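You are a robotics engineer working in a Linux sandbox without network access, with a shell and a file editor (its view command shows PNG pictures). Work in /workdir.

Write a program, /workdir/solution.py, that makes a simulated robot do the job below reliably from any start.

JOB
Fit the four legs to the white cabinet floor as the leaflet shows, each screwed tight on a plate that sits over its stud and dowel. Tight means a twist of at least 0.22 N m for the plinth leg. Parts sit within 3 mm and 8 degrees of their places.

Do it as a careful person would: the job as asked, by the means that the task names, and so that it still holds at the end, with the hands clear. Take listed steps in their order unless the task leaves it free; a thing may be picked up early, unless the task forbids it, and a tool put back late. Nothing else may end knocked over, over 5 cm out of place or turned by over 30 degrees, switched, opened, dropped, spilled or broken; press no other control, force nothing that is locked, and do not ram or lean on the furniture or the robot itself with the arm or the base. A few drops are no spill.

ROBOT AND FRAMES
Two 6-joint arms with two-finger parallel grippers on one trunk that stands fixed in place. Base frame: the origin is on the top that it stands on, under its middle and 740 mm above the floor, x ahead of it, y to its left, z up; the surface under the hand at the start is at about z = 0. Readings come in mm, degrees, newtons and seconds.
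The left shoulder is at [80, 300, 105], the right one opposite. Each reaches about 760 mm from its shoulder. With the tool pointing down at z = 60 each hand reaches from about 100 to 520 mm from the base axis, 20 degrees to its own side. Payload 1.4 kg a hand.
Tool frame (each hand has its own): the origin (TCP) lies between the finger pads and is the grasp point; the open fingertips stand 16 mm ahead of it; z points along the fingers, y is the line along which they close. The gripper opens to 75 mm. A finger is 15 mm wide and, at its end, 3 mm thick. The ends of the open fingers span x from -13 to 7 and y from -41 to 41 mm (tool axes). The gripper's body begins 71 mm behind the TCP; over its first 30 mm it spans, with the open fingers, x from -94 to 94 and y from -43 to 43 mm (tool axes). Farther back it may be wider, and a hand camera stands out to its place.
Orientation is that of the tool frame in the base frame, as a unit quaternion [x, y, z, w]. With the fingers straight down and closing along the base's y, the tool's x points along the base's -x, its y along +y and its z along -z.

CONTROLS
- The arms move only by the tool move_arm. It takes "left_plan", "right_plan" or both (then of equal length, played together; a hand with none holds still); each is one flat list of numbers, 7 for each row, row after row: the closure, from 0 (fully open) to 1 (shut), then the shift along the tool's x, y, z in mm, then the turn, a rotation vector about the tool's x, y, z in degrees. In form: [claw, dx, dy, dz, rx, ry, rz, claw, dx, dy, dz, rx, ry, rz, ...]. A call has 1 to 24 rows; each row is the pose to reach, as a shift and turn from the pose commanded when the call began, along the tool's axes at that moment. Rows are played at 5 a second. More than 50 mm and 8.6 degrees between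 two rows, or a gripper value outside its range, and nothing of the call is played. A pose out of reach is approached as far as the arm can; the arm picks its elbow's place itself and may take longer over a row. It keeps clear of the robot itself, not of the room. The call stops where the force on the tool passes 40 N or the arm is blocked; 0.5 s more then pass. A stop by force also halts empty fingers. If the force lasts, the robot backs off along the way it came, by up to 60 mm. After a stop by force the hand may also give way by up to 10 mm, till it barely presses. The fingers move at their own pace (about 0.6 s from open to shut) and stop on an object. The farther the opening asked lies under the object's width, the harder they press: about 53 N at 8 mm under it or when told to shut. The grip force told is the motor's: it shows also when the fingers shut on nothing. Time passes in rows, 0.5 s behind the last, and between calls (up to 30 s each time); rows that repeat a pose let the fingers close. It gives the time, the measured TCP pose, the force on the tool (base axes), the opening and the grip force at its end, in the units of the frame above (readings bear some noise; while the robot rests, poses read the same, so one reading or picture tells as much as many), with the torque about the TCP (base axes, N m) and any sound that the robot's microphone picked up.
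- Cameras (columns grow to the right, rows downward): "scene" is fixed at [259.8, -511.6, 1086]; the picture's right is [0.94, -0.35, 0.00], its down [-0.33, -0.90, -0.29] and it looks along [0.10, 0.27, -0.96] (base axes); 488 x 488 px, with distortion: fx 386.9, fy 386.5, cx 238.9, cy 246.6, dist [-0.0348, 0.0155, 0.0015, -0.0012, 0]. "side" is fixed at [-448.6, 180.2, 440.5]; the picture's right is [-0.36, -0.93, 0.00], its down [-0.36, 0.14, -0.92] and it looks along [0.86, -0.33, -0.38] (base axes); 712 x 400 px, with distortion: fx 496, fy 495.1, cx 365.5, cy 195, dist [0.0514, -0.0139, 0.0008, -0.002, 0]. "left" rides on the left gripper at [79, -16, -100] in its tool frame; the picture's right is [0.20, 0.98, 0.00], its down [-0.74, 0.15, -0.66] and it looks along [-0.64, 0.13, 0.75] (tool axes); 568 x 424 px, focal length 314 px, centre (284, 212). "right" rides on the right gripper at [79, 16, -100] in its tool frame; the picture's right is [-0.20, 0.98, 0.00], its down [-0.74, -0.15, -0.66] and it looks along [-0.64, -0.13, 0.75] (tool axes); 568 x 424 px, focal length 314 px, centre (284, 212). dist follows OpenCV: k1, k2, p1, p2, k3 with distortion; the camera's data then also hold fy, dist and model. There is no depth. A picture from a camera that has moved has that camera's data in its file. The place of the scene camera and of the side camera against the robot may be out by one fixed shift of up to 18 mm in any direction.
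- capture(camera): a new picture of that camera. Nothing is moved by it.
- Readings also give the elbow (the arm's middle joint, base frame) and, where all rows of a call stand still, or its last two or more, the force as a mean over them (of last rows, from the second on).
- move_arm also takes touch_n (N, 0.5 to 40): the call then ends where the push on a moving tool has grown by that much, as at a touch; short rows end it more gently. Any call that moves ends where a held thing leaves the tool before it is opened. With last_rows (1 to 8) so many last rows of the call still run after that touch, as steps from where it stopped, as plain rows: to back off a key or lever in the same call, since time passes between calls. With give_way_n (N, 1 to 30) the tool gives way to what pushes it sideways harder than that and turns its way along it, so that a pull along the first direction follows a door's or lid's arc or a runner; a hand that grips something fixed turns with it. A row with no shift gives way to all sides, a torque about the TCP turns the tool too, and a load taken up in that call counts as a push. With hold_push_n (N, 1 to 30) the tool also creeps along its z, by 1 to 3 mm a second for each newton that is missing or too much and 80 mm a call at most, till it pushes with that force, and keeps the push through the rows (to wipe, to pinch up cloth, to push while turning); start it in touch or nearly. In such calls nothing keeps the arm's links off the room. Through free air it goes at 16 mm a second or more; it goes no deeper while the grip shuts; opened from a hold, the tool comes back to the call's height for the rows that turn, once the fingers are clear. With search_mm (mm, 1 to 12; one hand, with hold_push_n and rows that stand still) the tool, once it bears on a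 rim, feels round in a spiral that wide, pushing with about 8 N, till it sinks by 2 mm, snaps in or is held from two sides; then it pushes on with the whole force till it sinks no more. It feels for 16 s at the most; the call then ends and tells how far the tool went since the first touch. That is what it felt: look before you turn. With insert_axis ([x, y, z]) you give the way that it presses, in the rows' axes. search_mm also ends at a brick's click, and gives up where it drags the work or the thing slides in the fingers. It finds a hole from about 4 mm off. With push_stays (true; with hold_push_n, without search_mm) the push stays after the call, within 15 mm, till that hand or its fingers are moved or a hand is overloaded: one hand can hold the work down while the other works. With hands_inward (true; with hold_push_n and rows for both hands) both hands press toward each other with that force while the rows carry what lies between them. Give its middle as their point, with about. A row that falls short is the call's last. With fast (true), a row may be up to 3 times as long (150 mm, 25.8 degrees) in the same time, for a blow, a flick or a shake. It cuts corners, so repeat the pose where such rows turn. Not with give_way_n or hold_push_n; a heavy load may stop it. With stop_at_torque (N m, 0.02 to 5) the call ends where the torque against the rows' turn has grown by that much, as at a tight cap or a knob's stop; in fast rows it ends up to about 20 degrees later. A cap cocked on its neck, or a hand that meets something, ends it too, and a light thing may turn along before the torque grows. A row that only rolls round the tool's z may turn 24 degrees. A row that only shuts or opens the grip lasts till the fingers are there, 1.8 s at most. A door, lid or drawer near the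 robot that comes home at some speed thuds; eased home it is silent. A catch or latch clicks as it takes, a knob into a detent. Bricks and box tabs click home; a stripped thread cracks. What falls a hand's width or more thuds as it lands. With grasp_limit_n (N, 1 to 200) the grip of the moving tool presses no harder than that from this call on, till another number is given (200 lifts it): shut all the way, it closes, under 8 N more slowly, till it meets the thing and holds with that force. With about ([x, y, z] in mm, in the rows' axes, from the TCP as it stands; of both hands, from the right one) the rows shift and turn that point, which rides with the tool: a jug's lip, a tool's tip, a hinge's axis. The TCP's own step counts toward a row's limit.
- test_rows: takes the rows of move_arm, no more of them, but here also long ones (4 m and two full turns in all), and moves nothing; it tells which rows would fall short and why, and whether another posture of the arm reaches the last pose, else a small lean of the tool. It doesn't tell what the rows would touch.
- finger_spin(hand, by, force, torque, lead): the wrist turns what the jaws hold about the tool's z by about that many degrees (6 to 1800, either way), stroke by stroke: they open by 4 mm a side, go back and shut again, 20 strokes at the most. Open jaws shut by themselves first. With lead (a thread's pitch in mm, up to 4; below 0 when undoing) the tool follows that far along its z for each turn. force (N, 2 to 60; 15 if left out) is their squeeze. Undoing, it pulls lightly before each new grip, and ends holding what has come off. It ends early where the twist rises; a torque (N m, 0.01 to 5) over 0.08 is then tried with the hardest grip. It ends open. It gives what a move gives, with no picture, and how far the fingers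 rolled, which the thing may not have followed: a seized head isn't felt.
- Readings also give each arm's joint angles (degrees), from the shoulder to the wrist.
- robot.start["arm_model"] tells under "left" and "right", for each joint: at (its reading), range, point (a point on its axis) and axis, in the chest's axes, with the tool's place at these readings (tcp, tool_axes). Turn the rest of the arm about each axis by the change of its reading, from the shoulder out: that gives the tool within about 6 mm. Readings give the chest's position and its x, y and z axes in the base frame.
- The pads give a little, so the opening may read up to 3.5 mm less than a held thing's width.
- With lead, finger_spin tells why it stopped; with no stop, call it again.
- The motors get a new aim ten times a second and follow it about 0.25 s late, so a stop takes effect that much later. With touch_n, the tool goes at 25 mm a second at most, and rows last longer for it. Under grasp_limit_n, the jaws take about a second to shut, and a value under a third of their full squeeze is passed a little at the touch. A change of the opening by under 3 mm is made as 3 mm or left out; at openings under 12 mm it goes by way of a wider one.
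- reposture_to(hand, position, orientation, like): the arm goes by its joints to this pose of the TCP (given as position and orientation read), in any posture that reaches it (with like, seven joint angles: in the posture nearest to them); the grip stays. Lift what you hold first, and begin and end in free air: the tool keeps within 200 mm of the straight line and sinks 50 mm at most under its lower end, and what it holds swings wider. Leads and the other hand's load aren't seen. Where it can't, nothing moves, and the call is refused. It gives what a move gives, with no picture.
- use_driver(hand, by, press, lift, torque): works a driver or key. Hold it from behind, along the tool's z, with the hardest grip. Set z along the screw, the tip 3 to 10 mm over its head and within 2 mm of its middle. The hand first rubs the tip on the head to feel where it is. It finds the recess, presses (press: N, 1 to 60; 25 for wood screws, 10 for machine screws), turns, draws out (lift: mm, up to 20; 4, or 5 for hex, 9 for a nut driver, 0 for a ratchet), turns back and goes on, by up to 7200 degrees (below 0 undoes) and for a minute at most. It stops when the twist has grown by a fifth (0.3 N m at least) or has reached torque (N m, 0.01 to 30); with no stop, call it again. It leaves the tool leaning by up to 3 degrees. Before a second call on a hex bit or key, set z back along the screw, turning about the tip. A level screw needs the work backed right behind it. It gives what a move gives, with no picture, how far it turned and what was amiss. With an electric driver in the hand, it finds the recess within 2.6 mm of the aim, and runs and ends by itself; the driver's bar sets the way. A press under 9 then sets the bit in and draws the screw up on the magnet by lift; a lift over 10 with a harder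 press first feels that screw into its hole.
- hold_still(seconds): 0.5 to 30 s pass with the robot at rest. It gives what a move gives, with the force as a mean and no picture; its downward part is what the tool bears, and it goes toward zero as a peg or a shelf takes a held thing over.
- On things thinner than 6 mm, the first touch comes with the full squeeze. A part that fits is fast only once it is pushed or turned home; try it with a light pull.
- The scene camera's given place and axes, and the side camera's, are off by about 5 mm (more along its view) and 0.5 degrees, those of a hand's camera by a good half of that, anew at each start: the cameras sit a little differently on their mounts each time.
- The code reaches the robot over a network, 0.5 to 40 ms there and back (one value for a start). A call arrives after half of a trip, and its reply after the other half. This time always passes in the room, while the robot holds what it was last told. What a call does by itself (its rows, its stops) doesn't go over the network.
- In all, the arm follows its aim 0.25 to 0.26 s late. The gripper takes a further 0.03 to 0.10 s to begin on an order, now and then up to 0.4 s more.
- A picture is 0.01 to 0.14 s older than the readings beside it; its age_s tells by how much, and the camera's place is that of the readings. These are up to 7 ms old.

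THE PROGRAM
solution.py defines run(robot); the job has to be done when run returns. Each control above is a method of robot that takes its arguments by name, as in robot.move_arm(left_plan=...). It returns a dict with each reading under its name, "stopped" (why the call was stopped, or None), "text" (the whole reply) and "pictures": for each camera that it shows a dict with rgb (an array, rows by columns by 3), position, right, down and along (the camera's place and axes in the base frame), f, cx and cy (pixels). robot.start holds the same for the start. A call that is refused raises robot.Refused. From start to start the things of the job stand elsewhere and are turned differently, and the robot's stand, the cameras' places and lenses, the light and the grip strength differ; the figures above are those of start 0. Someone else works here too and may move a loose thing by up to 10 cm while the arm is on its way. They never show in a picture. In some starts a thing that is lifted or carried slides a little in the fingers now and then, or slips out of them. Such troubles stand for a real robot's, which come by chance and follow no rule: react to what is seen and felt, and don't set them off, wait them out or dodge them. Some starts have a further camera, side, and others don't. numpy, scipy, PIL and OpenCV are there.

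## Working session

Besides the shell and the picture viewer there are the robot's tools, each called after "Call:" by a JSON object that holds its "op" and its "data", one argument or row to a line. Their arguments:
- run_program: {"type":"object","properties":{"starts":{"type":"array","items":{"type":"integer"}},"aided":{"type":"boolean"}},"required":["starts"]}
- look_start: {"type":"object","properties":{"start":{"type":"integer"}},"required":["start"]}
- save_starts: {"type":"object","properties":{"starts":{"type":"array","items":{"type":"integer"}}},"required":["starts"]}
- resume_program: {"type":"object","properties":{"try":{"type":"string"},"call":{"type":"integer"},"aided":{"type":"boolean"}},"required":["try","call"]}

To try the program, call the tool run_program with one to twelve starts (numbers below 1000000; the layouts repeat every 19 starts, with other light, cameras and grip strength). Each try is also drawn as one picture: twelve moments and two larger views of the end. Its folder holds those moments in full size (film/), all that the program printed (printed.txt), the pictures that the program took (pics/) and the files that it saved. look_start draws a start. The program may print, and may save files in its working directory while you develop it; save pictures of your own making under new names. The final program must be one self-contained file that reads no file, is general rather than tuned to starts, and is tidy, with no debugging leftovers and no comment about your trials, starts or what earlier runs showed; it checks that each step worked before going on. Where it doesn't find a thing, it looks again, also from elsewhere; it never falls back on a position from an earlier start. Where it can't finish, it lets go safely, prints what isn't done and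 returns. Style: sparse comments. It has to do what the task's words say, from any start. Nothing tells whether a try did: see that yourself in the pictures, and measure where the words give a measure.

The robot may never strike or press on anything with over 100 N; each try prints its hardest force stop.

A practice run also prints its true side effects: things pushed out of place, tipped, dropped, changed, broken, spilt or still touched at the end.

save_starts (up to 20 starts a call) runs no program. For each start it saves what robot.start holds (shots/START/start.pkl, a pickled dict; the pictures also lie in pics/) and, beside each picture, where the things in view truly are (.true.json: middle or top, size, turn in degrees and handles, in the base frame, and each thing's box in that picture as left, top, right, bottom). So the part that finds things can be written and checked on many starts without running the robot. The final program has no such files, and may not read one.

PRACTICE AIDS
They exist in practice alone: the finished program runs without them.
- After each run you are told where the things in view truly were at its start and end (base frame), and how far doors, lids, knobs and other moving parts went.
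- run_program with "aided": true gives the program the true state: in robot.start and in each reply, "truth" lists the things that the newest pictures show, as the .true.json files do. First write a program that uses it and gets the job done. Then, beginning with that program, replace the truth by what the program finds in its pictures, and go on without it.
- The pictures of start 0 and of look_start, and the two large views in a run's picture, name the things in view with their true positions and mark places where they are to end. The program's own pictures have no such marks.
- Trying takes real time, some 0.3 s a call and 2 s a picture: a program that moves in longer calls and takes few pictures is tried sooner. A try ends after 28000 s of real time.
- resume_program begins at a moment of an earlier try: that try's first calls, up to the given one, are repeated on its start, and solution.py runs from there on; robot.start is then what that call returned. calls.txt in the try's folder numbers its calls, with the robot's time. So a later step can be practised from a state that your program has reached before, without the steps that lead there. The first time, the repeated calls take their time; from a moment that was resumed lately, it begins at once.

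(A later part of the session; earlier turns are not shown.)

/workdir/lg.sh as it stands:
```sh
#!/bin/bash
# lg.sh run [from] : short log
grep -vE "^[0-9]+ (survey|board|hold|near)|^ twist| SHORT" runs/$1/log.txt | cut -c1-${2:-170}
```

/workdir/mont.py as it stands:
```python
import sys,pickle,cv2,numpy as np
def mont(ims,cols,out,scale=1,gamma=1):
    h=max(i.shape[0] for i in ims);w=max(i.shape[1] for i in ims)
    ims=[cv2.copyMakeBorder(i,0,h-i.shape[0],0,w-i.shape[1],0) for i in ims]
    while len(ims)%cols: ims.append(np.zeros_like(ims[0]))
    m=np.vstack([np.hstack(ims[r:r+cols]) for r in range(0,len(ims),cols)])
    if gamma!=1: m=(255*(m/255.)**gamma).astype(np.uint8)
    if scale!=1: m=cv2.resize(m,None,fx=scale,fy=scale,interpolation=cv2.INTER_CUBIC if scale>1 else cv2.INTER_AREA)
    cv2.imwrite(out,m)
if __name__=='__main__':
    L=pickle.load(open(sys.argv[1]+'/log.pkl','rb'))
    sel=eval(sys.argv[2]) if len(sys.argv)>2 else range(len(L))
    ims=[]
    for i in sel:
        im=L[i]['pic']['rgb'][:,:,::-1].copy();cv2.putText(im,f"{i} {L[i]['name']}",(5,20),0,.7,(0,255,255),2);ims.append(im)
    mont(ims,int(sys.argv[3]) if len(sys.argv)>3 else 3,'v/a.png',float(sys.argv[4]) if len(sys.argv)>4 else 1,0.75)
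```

```bash
cd /workdir && cat exp/stress.py exp/full.py dm.py; ./lg.sh 026_start1 200 | head -150
```

```text
_run=run
_print=print
def print(*a,**k):
    _print(*a,**k)
    if 'file' not in k: _print('>>',*a,file=open('log.txt','a'))
_rows=Arm.rows;_follow=Arm.follow;_send=Arm.send
S=dict(n=dict(plate=0,leg=0),at=None,rng=np.random.default_rng(int(time.time()*1000)%100000))
def follow(self,goal):
    far=norm(forward(self.base,goal)[:3,3]-self.pose[:3,3])>120
    if self.part and far and S['n'][self.part.kind]<LIMIT[self.part.kind] and S['rng'].random()<CHANCE[self.part.kind]:
        S['n'][self.part.kind]+=1;S['at']=S['rng'].uniform(.25,.95)
    return _follow(self,goal)
def send(self,steps,**o):
    if S['at'] is None: return _send(self,steps,**o)
    k=max(1,int(S['at']*min(len(steps),20)));S['at']=None
    p=np.array(_rows(self,steps[:k+3])[self.side+'_plan']).reshape(-1,7);p[k:,0]=1-(self.width+12)/75.6
    self.reply=self.robot.move_arm(**{self.side+'_plan':p.ravel().tolist()})
    debug('DROP',self.side,None,(),self.part.kind,self.load[:3,3].round(),self.load[2,2])
    self.gap=0;_send(self,np.eye(4)[None]);self.reply['stopped']='dropped'
Arm.follow,Arm.send=follow,send
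LIMIT=dict(plate=4,leg=2);CHANCE=dict(plate=.6,leg=.25)
def run(robot):
    if 'STATE' in globals(): Job.first_look=lambda self:restore(self,STATE)
    try: _run(robot)
    finally: dump()

_run=run
_print=print
def print(*a,**k):
    _print(*a,**k)
    if 'file' not in k: _print('>>',*a,file=open('log.txt','a'))
def run(robot):
    if 'STATE' in globals(): Job.first_look=lambda self:restore(self,STATE)
    try: _run(robot)
    finally: dump()
import sys,cv2,glob
from mont import mont
ims=[cv2.imread(f'{sys.argv[1]}/d{i:03d}.jpg') for i in eval(sys.argv[2])]
ims=[i for i in ims if i is not None]
mont(ims,int(sys.argv[3]) if len(sys.argv)>3 else 3,'v/a.png',float(sys.argv[4]) if len(sys.argv)>4 else .5)
 MOVE left plate [138. 171.   9.] cost 6.1 tilt 0 h 13 seat 0 [394. 212.  18.] t 11.70
 calibrated left [-0.87 19.44 -0.05  0.32 -0.11 -0.99 -3.52 -0.58  0.35  0.07  0.12 -0.01  5.01 -1.01 -5.55 -0.22  0.2   0.01] 1.85
 MOVE left plate [138. 171.   9.] cost 3.0 tilt 0 h 13 seat 0 [394. 212.  18.] t 48.00
 arrive left [-0.39  0.18 -0.35 -0.18 -0.13 -0.1 ]
9 locate left plate 0.99 1.00 [-2.8  -1.75  1.41] [1.  1.4]
 grip left 38.20 [ 0.05  0.51  0.31 -0.01 -0.1   0.06] [ 0.14  0.3   0.29 -0.19 -0.28  0.06] [ 0.9 -1.   0.5]
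 DROP left plate [308. 195.  90.] 1.00
>> Trying again: the plate slipped out of the left hand.
 MOVE left plate [225. 141.  27.] cost 3.0 tilt 0 h 13 seat 0 [394. 212.  18.] t 80.30
 arrive left [-0.93  1.21 -1.02  0.36  0.27  0.38]
13 locate left plate 0.75 1.00 [-3.37 -1.44 12.37] [ 1.   30.37]
 grip left 0.00 [-0.09 -0.1  -0.02  0.13 -0.13  0.01] [-1.1   0.48 -0.44  0.17 -0.03  0.01] [ 0.1 -0.9  1.2]
>> Trying again: the fingers did not close on the part.
 MOVE left plate [221. 139.  39.] cost 3.5 tilt 0 h 13 seat 3 [250. -12.  18.] t 106.00
 arrive left [-0.74  0.23 -0.16  0.32 -0.05 -0.51]
16 locate left plate 0.76 1.00 [-3.62 -6.15 -1.84] [ 1.   28.53]
 grip left 0.00 [ 0.51 -0.74  1.13  0.05 -0.1  -0.09] [ 0.23 -1.24  1.59 -0.27 -0.05  0.07] [ 1.1 -1.3  1.7]
>> Trying again: the fingers did not close on the part.
 MOVE left plate [175. 155.   9.] cost 3.2 tilt 0 h 13 seat 3 [250. -12.  18.] t 135.10
 arrive left [ 0.45  0.91  0.79  0.25  0.08 -0.35]
19 locate left plate 0.69 1.00 [-5.88 -5.36  8.29] [1.   8.29]
 grip left 52.50 [ 0.02  0.55 -0.95  0.09 -0.09 -0.19] [ 0.32  0.66 -1.11  0.01 -0.23 -0.19] [-0.3 -0.4  1.3]
 grip left 50.70 [ 0.27  0.24  3.44 -0.29  0.04  0.02] [ 0.05 -0.28  3.23 -0.29  0.05 -0.09] [0.8 0.8 0.6]
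>> Trying again: the fingers did not close on the part.
 MOVE left plate [179. 157.   9.] cost 3.8 tilt 0 h 13 seat 2 [250. 212.  18.] t 172.00
 arrive left [ 0.27  0.86 -0.06  0.11  0.08  0.3 ]
22 locate left plate 0.82 1.00 [-3.48 -1.91 12.87] [ 1.   12.86]
 grip left 0.00 [ 0.16  0.68 -0.48  0.08  0.19 -0.09] [ 0.24 -0.16 -0.44 -0.04  0.08 -0.21] [ 1.  -0.4  0.1]
>> Trying again: the fingers did not close on the part.
 MOVE left plate [ 95. -85.   9.] cost 3.3 tilt 0 h 13 seat 3 [250. -12.  18.] t 194.60
 arrive left [-0.49 -1.48  2.23 -0.27 -0.16 -0.09]
25 locate left plate 1.00 1.00 [-0.22 -4.84  2.93] [1.   2.91]
 grip left 38.40 [-0.26  0.05  0.58 -0.19 -0.25 -0.02] [ 0.25  0.37  0.54 -0.05 -0.31  0.09] [-0.4  1.9  0.1]
 felt left -0.08 [ 1.5 -1.1  5.7]
 stud left 0 [0. 0.] [ 0.43 -0.47] -5.47 [-0.1 -1.   0.2]
 dowel left 0.00 [ 0.22 -0.65 -0.33 -0.23 -0.49 -0.01] [ 1.3 -2.1  7.1] [-0.29  0.62 -0.34]
33 check left 0.93 1.00 [-0.63  0.5   0.06 -0.06  0.02 -0.22]
 MOVE left plate [189. 576.   9.] cost 3.0 tilt 0 h 13 seat 0 [394. 212.  18.] t 251.00
 arrive left [-0.17 -0.1   2.35  0.31 -0.45 -0.  ]
34 locate left plate 1.00 1.00 [-7.96  4.47  1.96] [1.   1.96]
 MOVE left plate [181. 580.   9.] cost 3.0 tilt 0 h 13 seat 0 [394. 212.  18.] t 257.90
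 arrive left [ 0.32 -0.52  1.69  0.17 -0.19 -0.42]
35 locate left plate 1.00 1.00 [ 1.5  -0.35  1.57] [1.   1.57]
 grip left 38.40 [ 0.26 -0.19  1.12  0.11  0.   -0.37] [-0.17 -0.18  1.   -0.   -0.02 -0.34] [1.1 0.7 0.1]
 felt left 0.11 [ 5.3 -2.8  7.9]
 stud left 0 [0. 0.] [ 0.35 -0.76] -6.15 [ 0.2 -0.6  0.5]
 dowel left 0.00 [ 0.78  0.1   0.36 -0.12 -0.26 -0.07] [ 2.3 -2.4  8.5] [-0.11 -0.78  0.37]
43 check left 0.89 1.00 [-0.3  -0.22  0.56 -0.1  -0.03 -0.19]
 MOVE left plate [176. 155.  22.] cost 4.0 tilt 30 h 15 seat 2 [250. 212.  18.] t 308.50
 arrive left [ 0.28  0.21  1.59 -0.1  -0.11  0.35]
44 locate left plate 0.66 1.00 [ -4.74 -19.29 -11.47] [1.   1.41]
 grip left 50.70 [-0.47  0.59 -0.25 -0.27 -0.06  0.01] [-0.87  0.56 -0.79  0.06  0.26 -0.11] [0.9 0.2 0.1]
 grip left 50.50 [-0.44 -0.07  2.43  0.31  0.21  0.25] [-0.21 -0.03  2.34  0.16  0.24  0.26] [ 0.2 -0.6  1.3]
>> Trying again: the fingers did not close on the part.
 MOVE left plate [179. 147.   9.] cost 4.6 tilt -20 h 15 seat 2 [250. 212.  18.] t 339.00
 arrive left [ 0.6   0.19  0.94 -0.16  0.02  0.19]
47 locate left plate 0.85 1.00 [-4.81 -4.9  14.83] [ 1.   14.82]
 MEET left se axes) [-86. -21. 140.  59. -20.  94.] [-86. -16. 145.  49. -20.  95.]
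 MOVE left plate [174. 142.  24.] cost 4.1 tilt 20 h 15 seat 2 [250. 212.  18.] t 351.80
 arrive left [ 0.1   1.95 -0.2   0.19 -0.2   0.  ]
48 locate left plate 0.66 1.00 [ 2.02  2.41 -0.27] [ 1.   14.55]
 grip left 0.00 [ 0.72 -0.98  1.96 -0.14 -0.09  0.09] [ 0.21 -0.7   0.97 -0.16 -0.07  0.18] [0.5 0.4 0.3]
>> Trying again: the fingers did not close on the part.
 MOVE left plate [176. 145.  24.] cost 4.2 tilt 0 h 13 seat 2 [250. 212.  18.] t 377.80
 arrive left [ 0.29  0.19  1.34  0.18 -0.27  0.1 ]
51 locate left plate 0.80 1.00 [-1.93  0.68  0.36] [ 1.   14.91]
 grip left 0.00 [-0.22  0.05 -0.34  0.    0.01  0.09] [ 0.16  0.55 -1.33 -0.04  0.35 -0.02] [ 0.3 -0.2  0.7]
>> Trying again: the fingers did not close on the part.
 MOVE right plate [ 463. -313.    9.] cost 6.4 tilt 0 h 13 seat 1 [394. -12.  18.] t 400.50
 calibrated right [ 8.   20.6  -0.42 -0.09  0.57 -1.36 -0.66  1.94  1.71  0.03  0.17  0.12 -3.45  3.01 -0.79  0.25 -0.14 -0.07] 1.64
 MOVE right plate [ 463. -313.    9.] cost 3.2 tilt 0 h 13 seat 1 [394. -12.  18.] t 434.20
 arrive right [ 0.8   0.22  1.15  0.23  0.18 -0.12]
61 locate right plate 0.95 1.00 [-6.88 -7.53 -4.43] [ 1.   -4.44]
 grip right 38.40 [ 0.26 -0.26  1.32  0.2  -0.1  -0.08] [ 0.86 -0.66  0.44  0.09 -0.33 -0.09] [ 0.4 -0.3  0.7]
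 felt right -2.14 [2.1 4.2 6. ]
 stud right 0 [0. 0.] [-0.13 -0.68] -7.28 [ 1.2  1.5 -1. ]
 dowel right 0.00 [-0.3   0.94 -0.75  0.82 -1.42 -0.32] [-2.  -0.5  4.3] [ 0.88  0.48 -0.73]
69 check right 0.82 1.00 [-0.88  0.5  -0.19  0.39  0.07 -0.26]
 MOVE right plate [174. 145.  24.] cost 4.4 tilt 20 h 15 seat 2 [250. 212.  18.] t 498.30
 arrive right [-0.71 -0.05  2.17  0.42 -0.16  0.18]
70 locate right plate 0.63 1.00 [2.25 3.66 0.45] [ 1.   15.36]
 grip right 0.00 [-0.01 -0.52 -0.43 -0.18  0.05 -0.12] [ 0.08  0.67 -0.43  0.05 -0.02  0.05] [-1.9 -0.3  1. ]
>> Trying again: the fingers did not close on the part.
 MOVE right plate [176. 149.  24.] cost 4.7 tilt 30 h 15 seat 2 [250. 212.  18.] t 523.30
 arrive right [-0.44 -0.68  0.45  0.13 -0.14  0.06]
73 locate right plate 0.59 1.00 [-2.87  2.37  0.55] [ 1.   15.91]
>> Trying again: the plate is not where it was seen.
 MOVE right plate [178. 149.   9.] cost 5.0 tilt 30 h 15 seat 2 [250. 212.  18.] t 543.60
 arrive right [ 0.2  -0.97  0.44  0.11  0.14 -0.19]
75 locate right plate 0.49 1.00 [ 1.1  -0.45  9.95] [1.   9.96]
>> Trying again: the plate is not where it was seen.
 MOVE right plate [ 670. -404.    9.] cost 4.8 tilt 38 h 15 seat 2 [250. 212.  18.] t 563.20
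 arrive right [ 1.02 -1.39  1.62 -0.07 -0.16  0.17]
77 locate right plate 0.41 1.00 [  4.88 -14.    -0.06] [ 1.   -0.05]
>> Trying again: the plate is not where it was seen.
 MOVE left plate [ 134. -118.   11.] cost 4.2 tilt 10 h 14 seat 2 [250. 212.  18.] t 722.60
 arrive left [-0.78 -1.59  2.44 -0.52 -0.28 -0.06]
103 locate left plate 0.34 1.00 [ 7.14  0.04 -2.29] [ 1.   -0.61]
>> Trying again: the plate is not where it was seen.
 MOVE left plate [174. 151.  16.] cost 4.9 tilt -20 h 15 seat 2 [250. 212.  18.] t 968.70
 arrive left [ 0.24 -0.16  1.25 -0.29 -0.05 -0.08]
139 locate left plate 0.78 1.00 [ 0.23 -5.24  7.95] [ 1.  14.9]
 grip left 0.00 [ 0.26  0.2   0.17 -0.06  0.08 -0.06] [ 0.83  1.12 -0.13 -0.02  0.19  0.12] [-0.3  0.7 -0.9]
>> Trying again: the fingers did not close on the part.
 MOVE left plate [174. 146.  24.] cost 5.0 tilt 43 h 15 seat 2 [250. 212.  18.] t 995.60
 arrive left [-0.04  0.54  0.87 -0.32 -0.2   0.05]
142 locate left plate 0.65 1.00 [-0.08  0.57 -0.16] [ 1.   14.74]
 grip left 0.00 [-0.19  0.85  0.44  0.24  0.09 -0.1 ] [0.13 0.35 0.33 0.16 0.1  0.11] [ 0.2 -0.2  0.9]
>> Trying again: the fingers did not close on the part.
 MOVE left plate [177. 134.   9.] cost 5.2 tilt 30 h 15 seat 2 [250. 212.  18.] t 1018.90
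 arrive left [-0.83  0.07  0.35 -0.17  0.17 -0.  ]
145 locate left plate 0.61 1.00 [-5.44 -2.52 14.2 ] [ 1.  14.2]
 grip left 0.00 [ 0.66  0.08  1.07 -0.    0.14  0.15] [-0.16  0.14 -0.3   0.41  0.54 -0.12] [-0.1 -0.5 -0.4]
>> Trying again: the fingers did not close on the part.
 MOVE left plate [171. 132.  23.] cost 5.1 tilt -10 h 14 seat 2 [250. 212.  18.] t 1050.60
 arrive left [-0.29 -0.26  0.54  0.07  0.03 -0.08]
148 locate left plate 0.83 1.00 [2.04 0.94 0.47] [ 1.   14.67]
 grip left 0.00 [ 0.64 -0.28 -0.6   0.02 -0.1  -0.14] [ 0.66  0.45 -1.37  0.24  0.02  0.02] [-0.6  0.2  0.9]
>> Trying again: the fingers did not close on the part.
 MOVE left plate [156. 124.   9.] cost 4.9 tilt 43 h 15 seat 2 [250. 212.  18.] t 1077.50
 MEET left st pose) [100.   0.  81.  82.   0.   0.] [-42. -39. 150.  40.  33.  43.]
 MEET left last pose) [100.   0.  81.  82.   0.   0.] [-42. -39. 150.  40.  33.  43.]
 MEET left st pose) [100.   0.  81.  82.   0.   0.] [-42. -39. 150.  40.  33.  43.]
 MEET left st pose) [100.   0.  81.  82.   0.   0.] [-42. -39. 150.  40.  33.  43.]
>> Trying again: no free way for the left arm.
 MOVE left plate [156. 124.   9.] cost 5.0 tilt -10 h 14 seat 2 [250. 212.  18.] t 1080.40
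 arrive left [-0.51 -1.17  0.63 -0.06  0.09  0.33]
152 locate left plate 0.87 1.00 [-4.06 -1.35 14.32] [ 1.   14.33]
 grip left 0.00 [-0.4  -0.   -0.18  0.05 -0.08  0.01] [ 0.05  0.8  -0.49  0.11  0.28  0.12] [0.2 1.  0.1]
>> Trying again: the fingers did not close on the part.
 MOVE left plate [152. 122.  23.] cost 5.2 tilt 10 h 14 seat 2 [250. 212.  18.] t 1102.90
 arrive left [ 0.49  0.29  0.29 -0.25 -0.15 -0.01]
155 locate left plate 0.71 1.00 [-0.4 -1.9  1.3] [ 1.   15.63]
 grip left 0.00 [-0.58  0.61 -1.03  0.36  0.1   0.13] [-0.31  0.74 -1.45  0.01  0.17  0.16] [-0.3 -1.6  0.9]
>> Trying again: the fingers did not close on the part.
 MOVE left plate [152. 120.  25.] cost 5.4 tilt 0 h 13 seat 2 [250. 212.  18.] t 1135.40
 arrive left [ 0.36  0.72 -0.12  0.09  0.12 -0.11]
158 locate left plate 0.79 1.00 [ 0.63  0.15 -1.32] [ 1.   14.31]
 grip left 0.00 [-1.17 -0.65  0.14 -0.26  0.14  0.05] [-1.25 -0.05 -0.99 -0.17  0.22  0.21] [ 0.8  0.  -0.6]
>> Trying again: the fingers did not close on the part.
 MOVE left plate [134. 127.   9.] cost 5.0 tilt 20 h 15 seat 2 [250. 212.  18.] t 1164.20
 arrive left [ 2.47 -0.39  2.05 -0.27 -0.13  0.33]
161 locate left plate 0.48 1.00 [ 1.92 -6.88  2.84] [1.   2.84]
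>> Trying again: the plate is not where it was seen.
 MOVE right plate [134. 127.   9.] cost 5.2 tilt 43 h 15 seat 2 [250. 212.  18.] t 1182.00
 arrive right [-1.52  1.54  0.95 -0.13 -0.07  0.16]
163 locate right plate 0.32 1.00 [-5.   10.22  3.86] [1.   3.86]
>> Trying again: the plate is not where it was seen.
 MOVE right plate [ 671. -404.    9.] cost 5.2 tilt 43 h 15 seat 2 [250. 212.  18.] t 1203.10
 arrive right [ 0.71 -1.3   0.58 -0.14 -0.19 -0.27]
```

```bash
cd /workdir && python3 dm.py runs/026_start1 "[22,47,51]" 3 0.5; ls runs/026_start1 | head -30; ls runs/026_start1/film
```

```text
calls.txt
d000.jpg
d001.jpg
d002.jpg
d003.jpg
d004.jpg
d005.jpg
d006.jpg
d007.jpg
d008.jpg
d009.jpg
d010.jpg
d011.jpg
d012.jpg
d013.jpg
d014.jpg
d015.jpg
d016.jpg
d017.jpg
d018.jpg
d019.jpg
d020.jpg
d021.jpg
d022.jpg
d023.jpg
d024.jpg
d025.jpg
d026.jpg
d027.jpg
d028.jpg
00_0s.png
01_400s.png
02_996s.png
03_1225s.png
04_1551s.png
05_1670s.png
06_2015s.png
07_2076s.png
08_2364s.png
09_2433s.png
10_2550s.png
11_2608s.png
```

View /workdir/v/a.png

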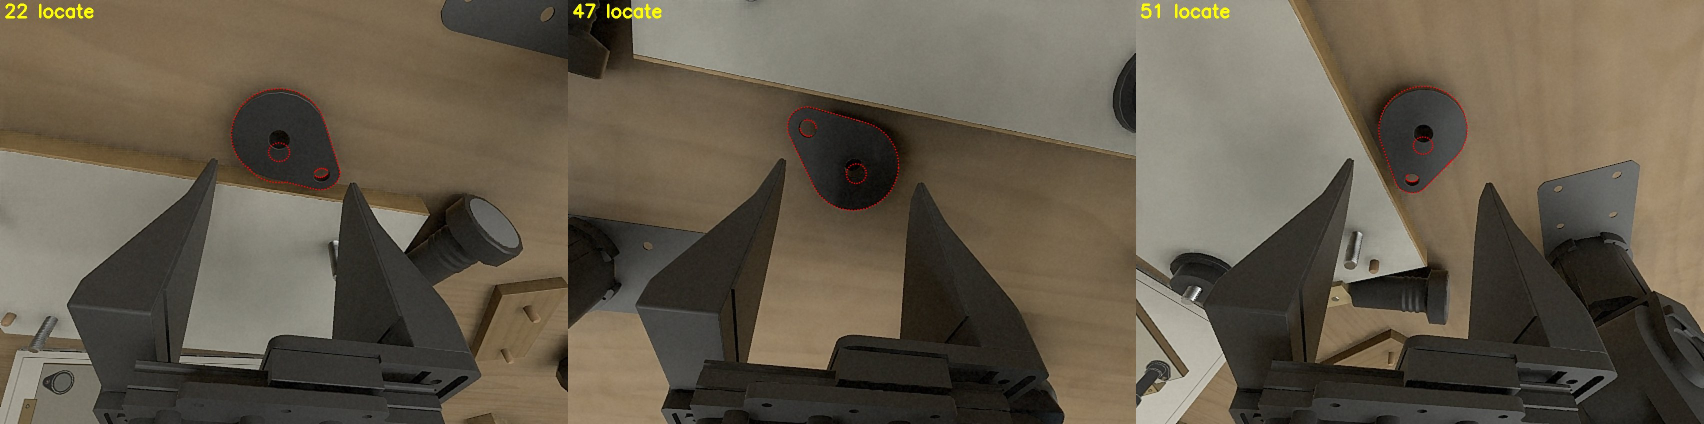

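```bash
cd /workdir && ./lg.sh 026_start8 170 | grep -n -A14 "DROP.*leg" | head -80; ls runs/026_start8 | grep -v "^d[0-9]" | head -50; tail -30 runs/026_start8/printed.txt
```

```text
47: DROP left leg [328. 240.  75.] 0.94
48->> Trying again: the leg slipped out of the left hand.
49- MOVE left leg [369. 319.  38.] cost 7.9 tilt 68 h 77 seat None [284. 367.  18.] t 348.50
50- arrive left [ 0.31 -0.83  0.85 -0.12  0.12  0.01]
51-53 locate left leg 0.92 0.81 [-0.19  0.4  -6.32] [ 0.14 26.01]
52- grip left 46.20 [ 0.63  0.52 -0.74 -0.22  0.09 -0.18] [ 1.33  0.51 -0.02 -0.16  0.   -0.16] [-0.3  0.6 -0.1]
53- put left [ 1.9   0.71  0.1   0.14 -0.58 -0.09] [ 0.1 -0.1  3.2]
54- MOVE left leg [286. 367.  60.] cost 4.8 tilt 8 h 77 seat 2 [211. 438.  36.] t 383.60
55- arrive left [ 0.21  0.75  1.01  0.06 -0.12 -0.24]
56-57 locate left leg 0.88 1.00 [-0.66  0.2  -0.86] [ 1.   17.14]
57- grip left 46.30 [-0.06 -0.41  1.22  0.22  0.13  0.01] [-0.07 -0.48  1.23 -0.09 -0.03 -0.02] [ 1.7 -0.4  1.1]
58- felt left 0.83 [0.9 1.4 8.1]
59- stud left 0 [0. 0.] [ 0.21 -2.16] -6.89 [ 1.9 -1.6 -0.1]
60- thread left [ 0.72  0.5   4.57  1.83 -0.17 -0.1 ] [1.35 0.63 4.41]
61- stroke left 414.00 180.00 54.00
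--
94: DROP left leg [291. -68. 125.] 0.33
95->> Trying again: the leg slipped out of the left hand.
96- MOVE left leg [474. -67.  20.] cost 8.9 tilt 68 h 77 seat None [285. 247.  18.] t 818.00
97- arrive left [ 0.48 -1.92  2.37 -0.58 -0.42 -0.24]
98-85 locate left leg 0.91 0.79 [ 0.39 -2.74 -3.35] [ 0.15 10.57]
99- grip left 46.80 [-1.04  0.3   0.93 -0.04  0.22  0.12] [-0.27  1.04  0.86  0.2  -0.31  0.08] [-0.4  0.3  0.5]
100- put left [ 4.89 -1.76  0.52 -0.92 -1.1   0.04] [-0.5 -1.4  2.1]
101- MOVE left leg [288. 245.  60.] cost 4.9 tilt 8 h 77 seat 3 [213. 214.  36.] t 860.10
102- arrive left [ 0.85  0.3   0.08  0.08 -0.02 -0.15]
103-89 locate left leg 0.84 1.00 [-1.62  0.21 -0.56] [ 1.   17.44]
104- grip left 46.40 [ 0.33 -0.72 -0.64 -0.38  0.15  0.04] [ 0.23 -0.73 -0.63 -0.26  0.02 -0.19] [ 1.4 -0.1  0. ]
105- felt left -1.49 [-0.7 -0.3 13.6]
106- stud left 0 [0. 0.] [-0.12  0.29] -6.90 [1.1 0.4 1.3]
107- thread left [-0.01 -0.61  5.03 -0.35 -0.12 -0.19] [0.7  0.64 4.98]
108- stroke left 423.00 180.00 63.00
calls.txt
film
film.png
log.pkl
log.txt
pics
printed.txt
s0016.pkl
s0056.pkl
s0125.pkl
s0181.pkl
s0231.pkl
s0258.pkl
s0314.pkl
s0348.pkl
s0383.pkl
s0546.pkl
s0579.pkl
s0613.pkl
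s0781.pkl
s0818.pkl
s0860.pkl
s1113.pkl
s1168.pkl
solution.py
Trying again: the plate slipped out of the left hand.
Trying again: the leg slipped out of the left hand.
Trying again: the leg slipped out of the left hand.
Trying again: the leg is not where it was seen.
Giving up: no further leg was found within reach.
Not done: 1 leg(s) not fitted.
```

```bash
cd /workdir && python3 dm.py runs/026_start14 "[21,28,37,58,60]" 3 0.5; ./lg.sh 026_start14 150 | head -60
```

```text
 MOVE right plate [171. -86.   9.] cost 6.1 tilt 0 h 13 seat 1 [ 321. -417.   18.] t 28.60
 calibrated right [20.11  9.23 -0.39  0.4  -0.56  0.61  5.39 -1.56  1.82  0.04  0.22  0.27 -3.93  1.68  3.33 -0.13 -0.19  0.14] 2.41
 MOVE right plate [171. -86.   9.] cost 3.1 tilt 0 h 13 seat 1 [ 321. -417.   18.] t 69.50
 arrive right [-0.74  0.49 -0.12  0.31  0.14  0.55]
12 locate right plate 0.97 1.00 [-4.83  0.56  1.22] [1.   1.22]
 grip right 49.30 [ 0.09 -0.88 -0.75 -0.14 -0.07  0.09] [-0.22 -0.99 -0.93 -0.13  0.04  0.08] [ 0.5  0.3 -0.3]
 grip right 37.70 [ 0.2  -0.5   2.11  0.14  0.53 -0.06] [ 0.08 -0.51  2.2   0.13  0.41  0.06] [-0.5 -1.9 -0.6]
 DROP right plate [ 328. -423.  106.] 0.98
>> Trying again: the plate slipped out of the right hand.
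 MOVE right plate [ 425. -334.    9.] cost 3.1 tilt 0 h 13 seat 0 [ 320. -193.   18.] t 112.50
 arrive right [-0.35  0.55 -0.67 -0.1   0.14  0.1 ]
16 locate right plate 1.00 1.00 [-2.13  3.71 -0.23] [ 1.   -0.24]
 grip right 36.10 [-0.92 -0.08 -0.32  0.31  0.02 -0.07] [-0.71 -0.03 -0.52  0.14  0.03 -0.06] [0.4 0.6 1.3]
 DROP right plate [ 365. -291.   73.] 0.99
>> Trying again: the plate slipped out of the right hand.
 MOVE right plate [ 387. -322.    9.] cost 3.1 tilt 0 h 13 seat 1 [ 321. -417.   18.] t 144.00
 arrive right [-0.18 -0.89 -0.17 -0.12 -0.15  0.28]
20 locate right plate 0.61 1.00 [ 0.3   5.49 -0.11] [ 1.   -0.12]
 MOVE right plate [ 387. -316.    9.] cost 3.1 tilt 0 h 13 seat 1 [ 321. -417.   18.] t 152.20
 arrive right [-0.82  0.33  2.63  0.19 -0.49 -0.1 ]
21 locate right plate 0.63 1.00 [ 3.62 -4.26 -0.5 ] [ 1.  -0.5]
 grip right 49.40 [-0.42 -0.16 -0.43  0.19  0.12  0.  ] [-1.21 -0.07 -1.05  0.17  0.24 -0.11] [-1.2 -0.2 -0.4]
 grip right 49.10 [ 0.89 -0.46  3.75  0.03 -0.36 -0.08] [ 0.9  -0.19  3.51  0.01 -0.25 -0.08] [0.4 0.3 3. ]
>> Trying again: the fingers did not close on the part.
 MOVE right plate [ 429. -526.    9.] cost 3.1 tilt 0 h 13 seat 0 [ 320. -193.   18.] t 179.50
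 arrive right [ 2.5  -0.84  0.19  0.19 -0.41 -0.13]
24 locate right plate 0.92 1.00 [ 3.15 -0.56  2.92] [1.   2.92]
 grip right 37.10 [ 0.35 -0.07  0.29 -0.25  0.09 -0.05] [ 0.58  0.15 -0.59  0.02  0.04  0.19] [-0.9  0.1  0.3]
 DROP right plate [ 340. -210.   78.] 1.00
>> Trying again: the plate slipped out of the right hand.
 MOVE right plate [ 384. -255.    9.] cost 4.4 tilt 20 h 15 seat 0 [ 320. -193.   18.] t 207.10
 arrive right [-0.7   0.43  1.25 -0.03 -0.5   0.12]
28 locate right plate 0.75 1.00 [-3.48  3.94 -0.88] [ 1.   -0.88]
 grip right 36.00 [ 0.79 -0.11  0.1   0.21 -0.03 -0.01] [ 3.16  0.67  1.52  0.07 -0.85 -0.14] [-1.1  0.   1.1]
 felt right -0.11 [ 4.  -0.2  8. ]
 stud right 0 [0. 0.] [0.86 0.58] -6.98 [ 0.4 -1.3  1.6]
 dowel right 0.00 [ 0.08 -0.84 -0.21  0.1  -0.09  0.41] [-3.2  0.9 13.7] [-0.35  0.79 -0.08]
36 check right 0.91 1.00 [ 1.22 -1.53  0.38  0.26 -0.27  0.92]
 MOVE right plate [ 389. -326.    9.] cost 4.4 tilt 38 h 15 seat 1 [ 321. -417.   18.] t 258.30
 arrive right [-0.25  0.27  0.34 -0.03 -0.56 -0.06]
37 locate right plate 0.47 1.00 [ 5.66 -1.78  3.52] [1.   3.54]
>> Trying again: the plate is not where it was seen.
 MOVE right plate [441.  67.   9.] cost 3.3 tilt -10 h 14 seat 1 [ 321. -417.   18.] t 270.70
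 arrive right [-2.04 -1.42 -1.67  0.15  0.11  0.09]
39 locate right plate 0.93 1.00 [0.15 3.81 3.78] [1.   3.78]
 grip right 37.10 [ 1.26  0.92  5.41  0.32 -0.52 -0.35] [ 1.66  0.74  5.83  0.2  -0.48 -0.13] [1.7 2.2 1.6]
 felt right -2.30 [ 2.3 -0.5  7.8]
 stud right 0 [0. 0.] [1.28 0.45] -6.63 [ 0.6 -1.2  0.5]
 dowel right 0.00 [ 0.81 -1.14  1.   -0.42 -0.2   0.14] [0.3 1.6 7.1] [-1.02  1.14  0.79]
47 check right 0.91 1.00 [ 0.91  0.03  1.14  0.14 -0.12  0.61]
 MOVE right plate [ 416. -712.    9.] cost 4.5 tilt 30 h 15 seat 3 [ 177. -418.   18.] t 337.90
 arrive right [ 1.47 -0.41  1.05  0.06 -0.32 -0.07]
48 locate right plate 0.99 1.00 [ 1.4  -6.73 10.48] [ 1.   10.48]
 grip right 38.40 [ 0.75 -0.57  1.66 -0.13 -0.1  -0.2 ] [ 0.43 -0.19  3.31 -0.16  0.19 -0.09] [ 0.3  0.1 -1.1]
 felt right -0.01 [ 0.8  1.7 10.1]
 stud right 0 [0. 0.] [0.   0.43] -7.42 [-0.1  0.6  0.1]
 dowel right 0.00 [-1.46 -0.35 -0.35 -0.9   0.52 -2.12] [ 0.9  1.8 17.2] [ 0.98  0.78 -0.9 ]
56 check right 0.81 1.00 [-0.2   1.3   0.53 -0.59  0.34 -1.06]
 MOVE right plate [105.  54.   9.] cost 4.8 tilt -10 h 14 seat 2 [ 176. -194.   18.] t 396.10
 arrive right [-0.64  0.87  0.71  0.24 -0.15 -0.01]
```

View /workdir/v/a.png

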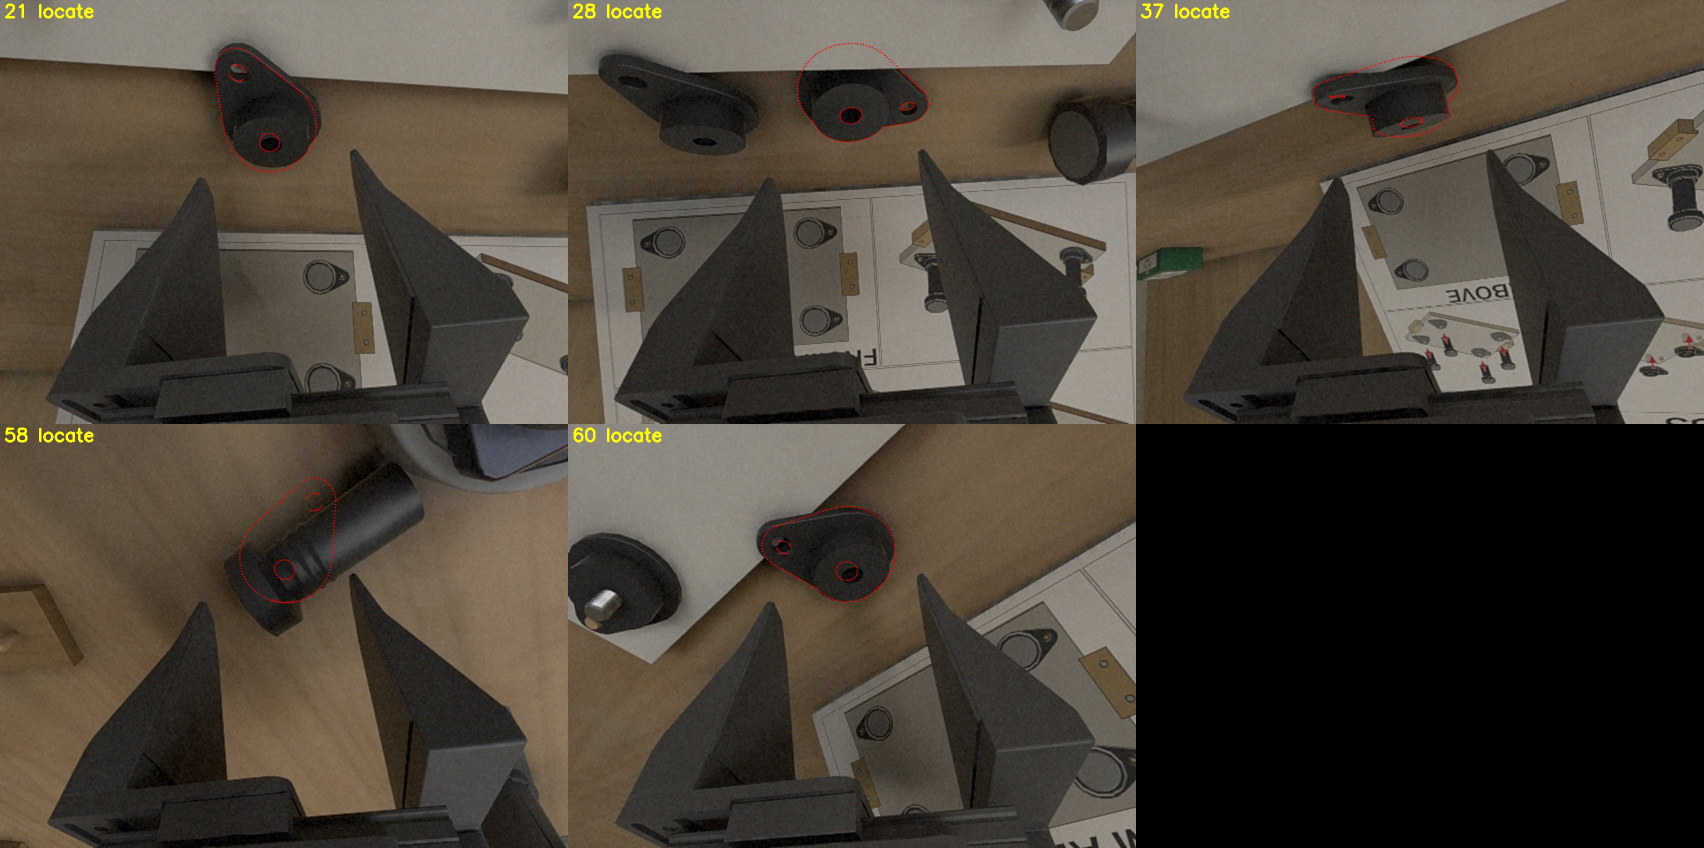

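```bash
cd /workdir && ./lg.sh 026_start8 170 | sed -n 108,135p; grep survey runs/026_start8/log.txt | cut -c1-200 | head -20
```

```text
 stroke left 423.00 180.00 63.00
 STOP left stopped in row 13 (left hand): the torque grew by the amount asked;  996.50 [0.6 1.2 0.1] [-0.14  0.22 -0.02] q [-22.9 -14.8 118.1  68.7  -0.6  -8.3] [209. 215
 tight left 1105.05 88.05 [-0.3   0.24  0.83] 1003.60
 tight left 1112.55 7.50 [0.36 0.5  0.83] 1016.30
96 check left 0.92 1.00 [ 0.64  1.01  0.21 -0.49 -0.09  0.  ]
 MOVE right leg [  28. -429.   45.] cost 19.8 tilt 140 h 38 seat None [247. 337.  33.] t 1113.50
 calibrated right [-14.4   -1.36  -0.13  -0.26   0.    -0.88   1.82   0.1   -1.87   0.07   0.21   0.19   1.94  -1.98   0.06   0.24  -0.05  -0.03] 1.73
 MOVE right leg [  28. -429.   45.] cost 19.8 tilt 140 h 38 seat None [247. 337.  33.] t 1168.00
 arrive right [-2.45 -0.07  1.99 -0.07 -0.19  0.  ]
118 locate right leg 0.35 1.00 [  9.06 -10.9   -2.42] [-0.97 83.61]
>> Trying again: the leg is not where it was seen.
 MEET right t pose) [  -4.  -36.  117.   75.   13. -105.] [-87. -24. 129.  81. -22.  88.]
 MEET right t pose) [  -4.  -36.  117.   75.   13. -105.] [-87. -24. 129.  81. -22.  88.]
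 MEET right t pose) [  -4.  -36.  117.   75.   13. -105.] [-87. -24. 129.  81. -22.  88.]
 MEET right t pose) [  -4.  -36.  117.   75.   13. -105.] [-87. -24. 129.  81. -22.  88.]
>> Giving up: no further leg was found within reach.
>> Not done: 1 leg(s) not fitted.
0 survey  [('plate', 216.0, 59.0, 0.89), ('plate', 42.0, 495.0, 0.88), ('plate', 354.0, 80.0, 0.87), ('plate', 439.0, 618.0, 0.85), ('leg', 175.0, 790.0, 0.83), ('leg', 194.0, -166.0, 0.82), ('leg', 4
1 survey  [('plate', 216.0, 59.0, 0.89), ('plate', 42.0, 495.0, 0.88), ('plate', 354.0, 80.0, 0.87), ('plate', 439.0, 618.0, 0.85), ('leg', 175.0, 790.0, 0.83), ('leg', 194.0, -166.0, 0.82), ('leg', 4
39 survey  [('leg', 175.0, 790.0, 0.83), ('leg', 194.0, -166.0, 0.82), ('leg', 474.0, -67.0, 0.77), ('leg', 347.0, 553.0, 0.61), ('plate', 432.0, 444.0, 0.75), ('plate', 254.0, 391.0, 0.34)]
52 survey  [('leg', 175.0, 790.0, 0.83), ('leg', 194.0, -166.0, 0.82), ('leg', 474.0, -67.0, 0.77), ('leg', 369.0, 319.0, 0.85)]
84 survey  [('leg', 474.0, -67.0, 0.77)]
97 survey  []
98 survey  []
99 survey  []
100 survey  []
101 survey  []
102 survey  []
103 survey  []
104 survey  []
105 survey  []
106 survey  []
107 survey  []
108 survey  []
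109 survey  []
110 survey  [('leg', 28.0, -429.0, 0.32)]
119 survey  []
```

```bash
cd /workdir && python3 dm.py runs/026_start8 "[0,83,84,97]" 4 0.5; grep -n "" runs/026_start8/log.txt | sed -n '/DROP left leg \[291/,+3p' ; grep -B8 "DROP left leg \[291" runs/026_start8/log.txt | cut -c1-200; cat shots/8/pics/*scene*.true.json | head -c 2500
```

```text
171: DROP left leg [291. -68. 125.] 0.33
172:>> Trying again: the leg slipped out of the left hand.
173:84 survey  [('leg', 474.0, -67.0, 0.77)]
174: MOVE left leg [474. -67.  20.] cost 8.9 tilt 68 h 77 seat None [285. 247.  18.] t 818.00
 tight left 1096.91 5.00 [0.35 0.59 0.74] 777.40
80 check left 0.83 1.00 [ 0.15 -0.21  0.48 -0.18 -0.18  0.  ]
 MOVE left leg [ 194. -166.   20.] cost 8.5 tilt -60 h 77 seat None [284. 367.  18.] t 781.50
 arrive left [-1.2  -1.45  0.77 -0.27  0.11 -0.35]
81 locate left leg 0.85 1.00 [-4.18 -1.65  4.3 ] [ 0.12 19.58]
82 near left 0.86 1.00 [ 0.06 -0.14  0.43]
 grip left 47.00 [ 0.29  0.59  0.51  0.03 -0.09  0.03] [-0.01  0.59 -0.09  0.02 -0.06  0.09] [ 0.4 -1.4  0.8]
83 hold left 0.89 0.64 [ 0.01  0.49 -0.09] [-0.22 -0.18 -0.39] 47.00
 DROP left leg [291. -68. 125.] 0.33
{"time_s": 0.0, "things": [{"name": "leg plate", "centre": [69.0, 507.0, 9.0], "size": [71.0, 52.0, 18.0], "yaw": 47.0, "tilt": 0, "foot_top_z": [0.0, 18.0], "box": [177, 278, 193, 296]}, {"name": "leg plate", "centre": [457.0, 629.0, 9.0], "size": [71.0, 52.0, 18.0], "yaw": 126.0, "tilt": 0, "foot_top_z": [0.0, 18.0], "box": [169, 182, 186, 194]}, {"name": "leg plate", "centre": [237.0, 72.0, 9.0], "size": [71.0, 52.0, 18.0], "yaw": 68.0, "tilt": 0, "foot_top_z": [0.0, 18.0], "box": [302, 256, 321, 270]}, {"name": "leg plate", "centre": [376.0, 92.0, 9.0], "size": [71.0, 52.0, 18.0], "yaw": 67.0, "tilt": 0, "foot_top_z":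 [0.0, 18.0], "box": [301, 221, 319, 235]}, {"name": "plinth leg", "centre": [198.0, 796.0, 20.0], "size": [48.0, 48.0, 85.0], "yaw": -177.0, "tilt": 82, "foot_top_z": [-17.0, 57.0], "box": [102, 231, 129, 245]}, {"name": "plinth leg", "centre": [367.0, 560.0, 20.0], "size": [48.0, 48.0, 85.0], "yaw": 16.0, "tilt": 82, "foot_top_z": [-17.0, 57.0], "box": [176, 202, 200, 218]}, {"name": "plinth leg", "centre": [211.0, -162.0, 20.0], "size": [48.0, 48.0, 85.0], "yaw": -46.0, "tilt": 82, "foot_top_z": [-17.0, 57.0], "box": [364, 265, 391, 289]}, {"name": "plinth leg", "centre": [493.0, -64.0, 20.0], "size": [48.0, 48.0, 85.0], "yaw": -33.0, "tilt": 82, "foot_top_z": [-17.0, 57.0], "box": [343, 195, 366, 216]}, {"name": "leaflet", "centre": [585.0, 322.0, 133.0], "size": [420.0, 193.0, 265.0], "yaw": -93.0, "tilt": 0, "foot_top_z": [0.0, 265.0], "box": [202, 106, 326, 204]}, {"name": "leg stand", "centre": [363.0, -30.0, 13.0], "size": [56.0, 140.0, 26.0], "yaw": -89.0, "tilt": 0, "foot_top_z": [0.0, 26.0], "box": [333, 217, 350, 253]}, {"name": "brad box", "centre": [670.0, -230.0, 18.0], "size": [140.0, 55.0, 36.0], "yaw": -73.0, "tilt": 0, "foot_top_z": [0.0, 36.0], "box": [375, 164, 416, 184]}]}
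```

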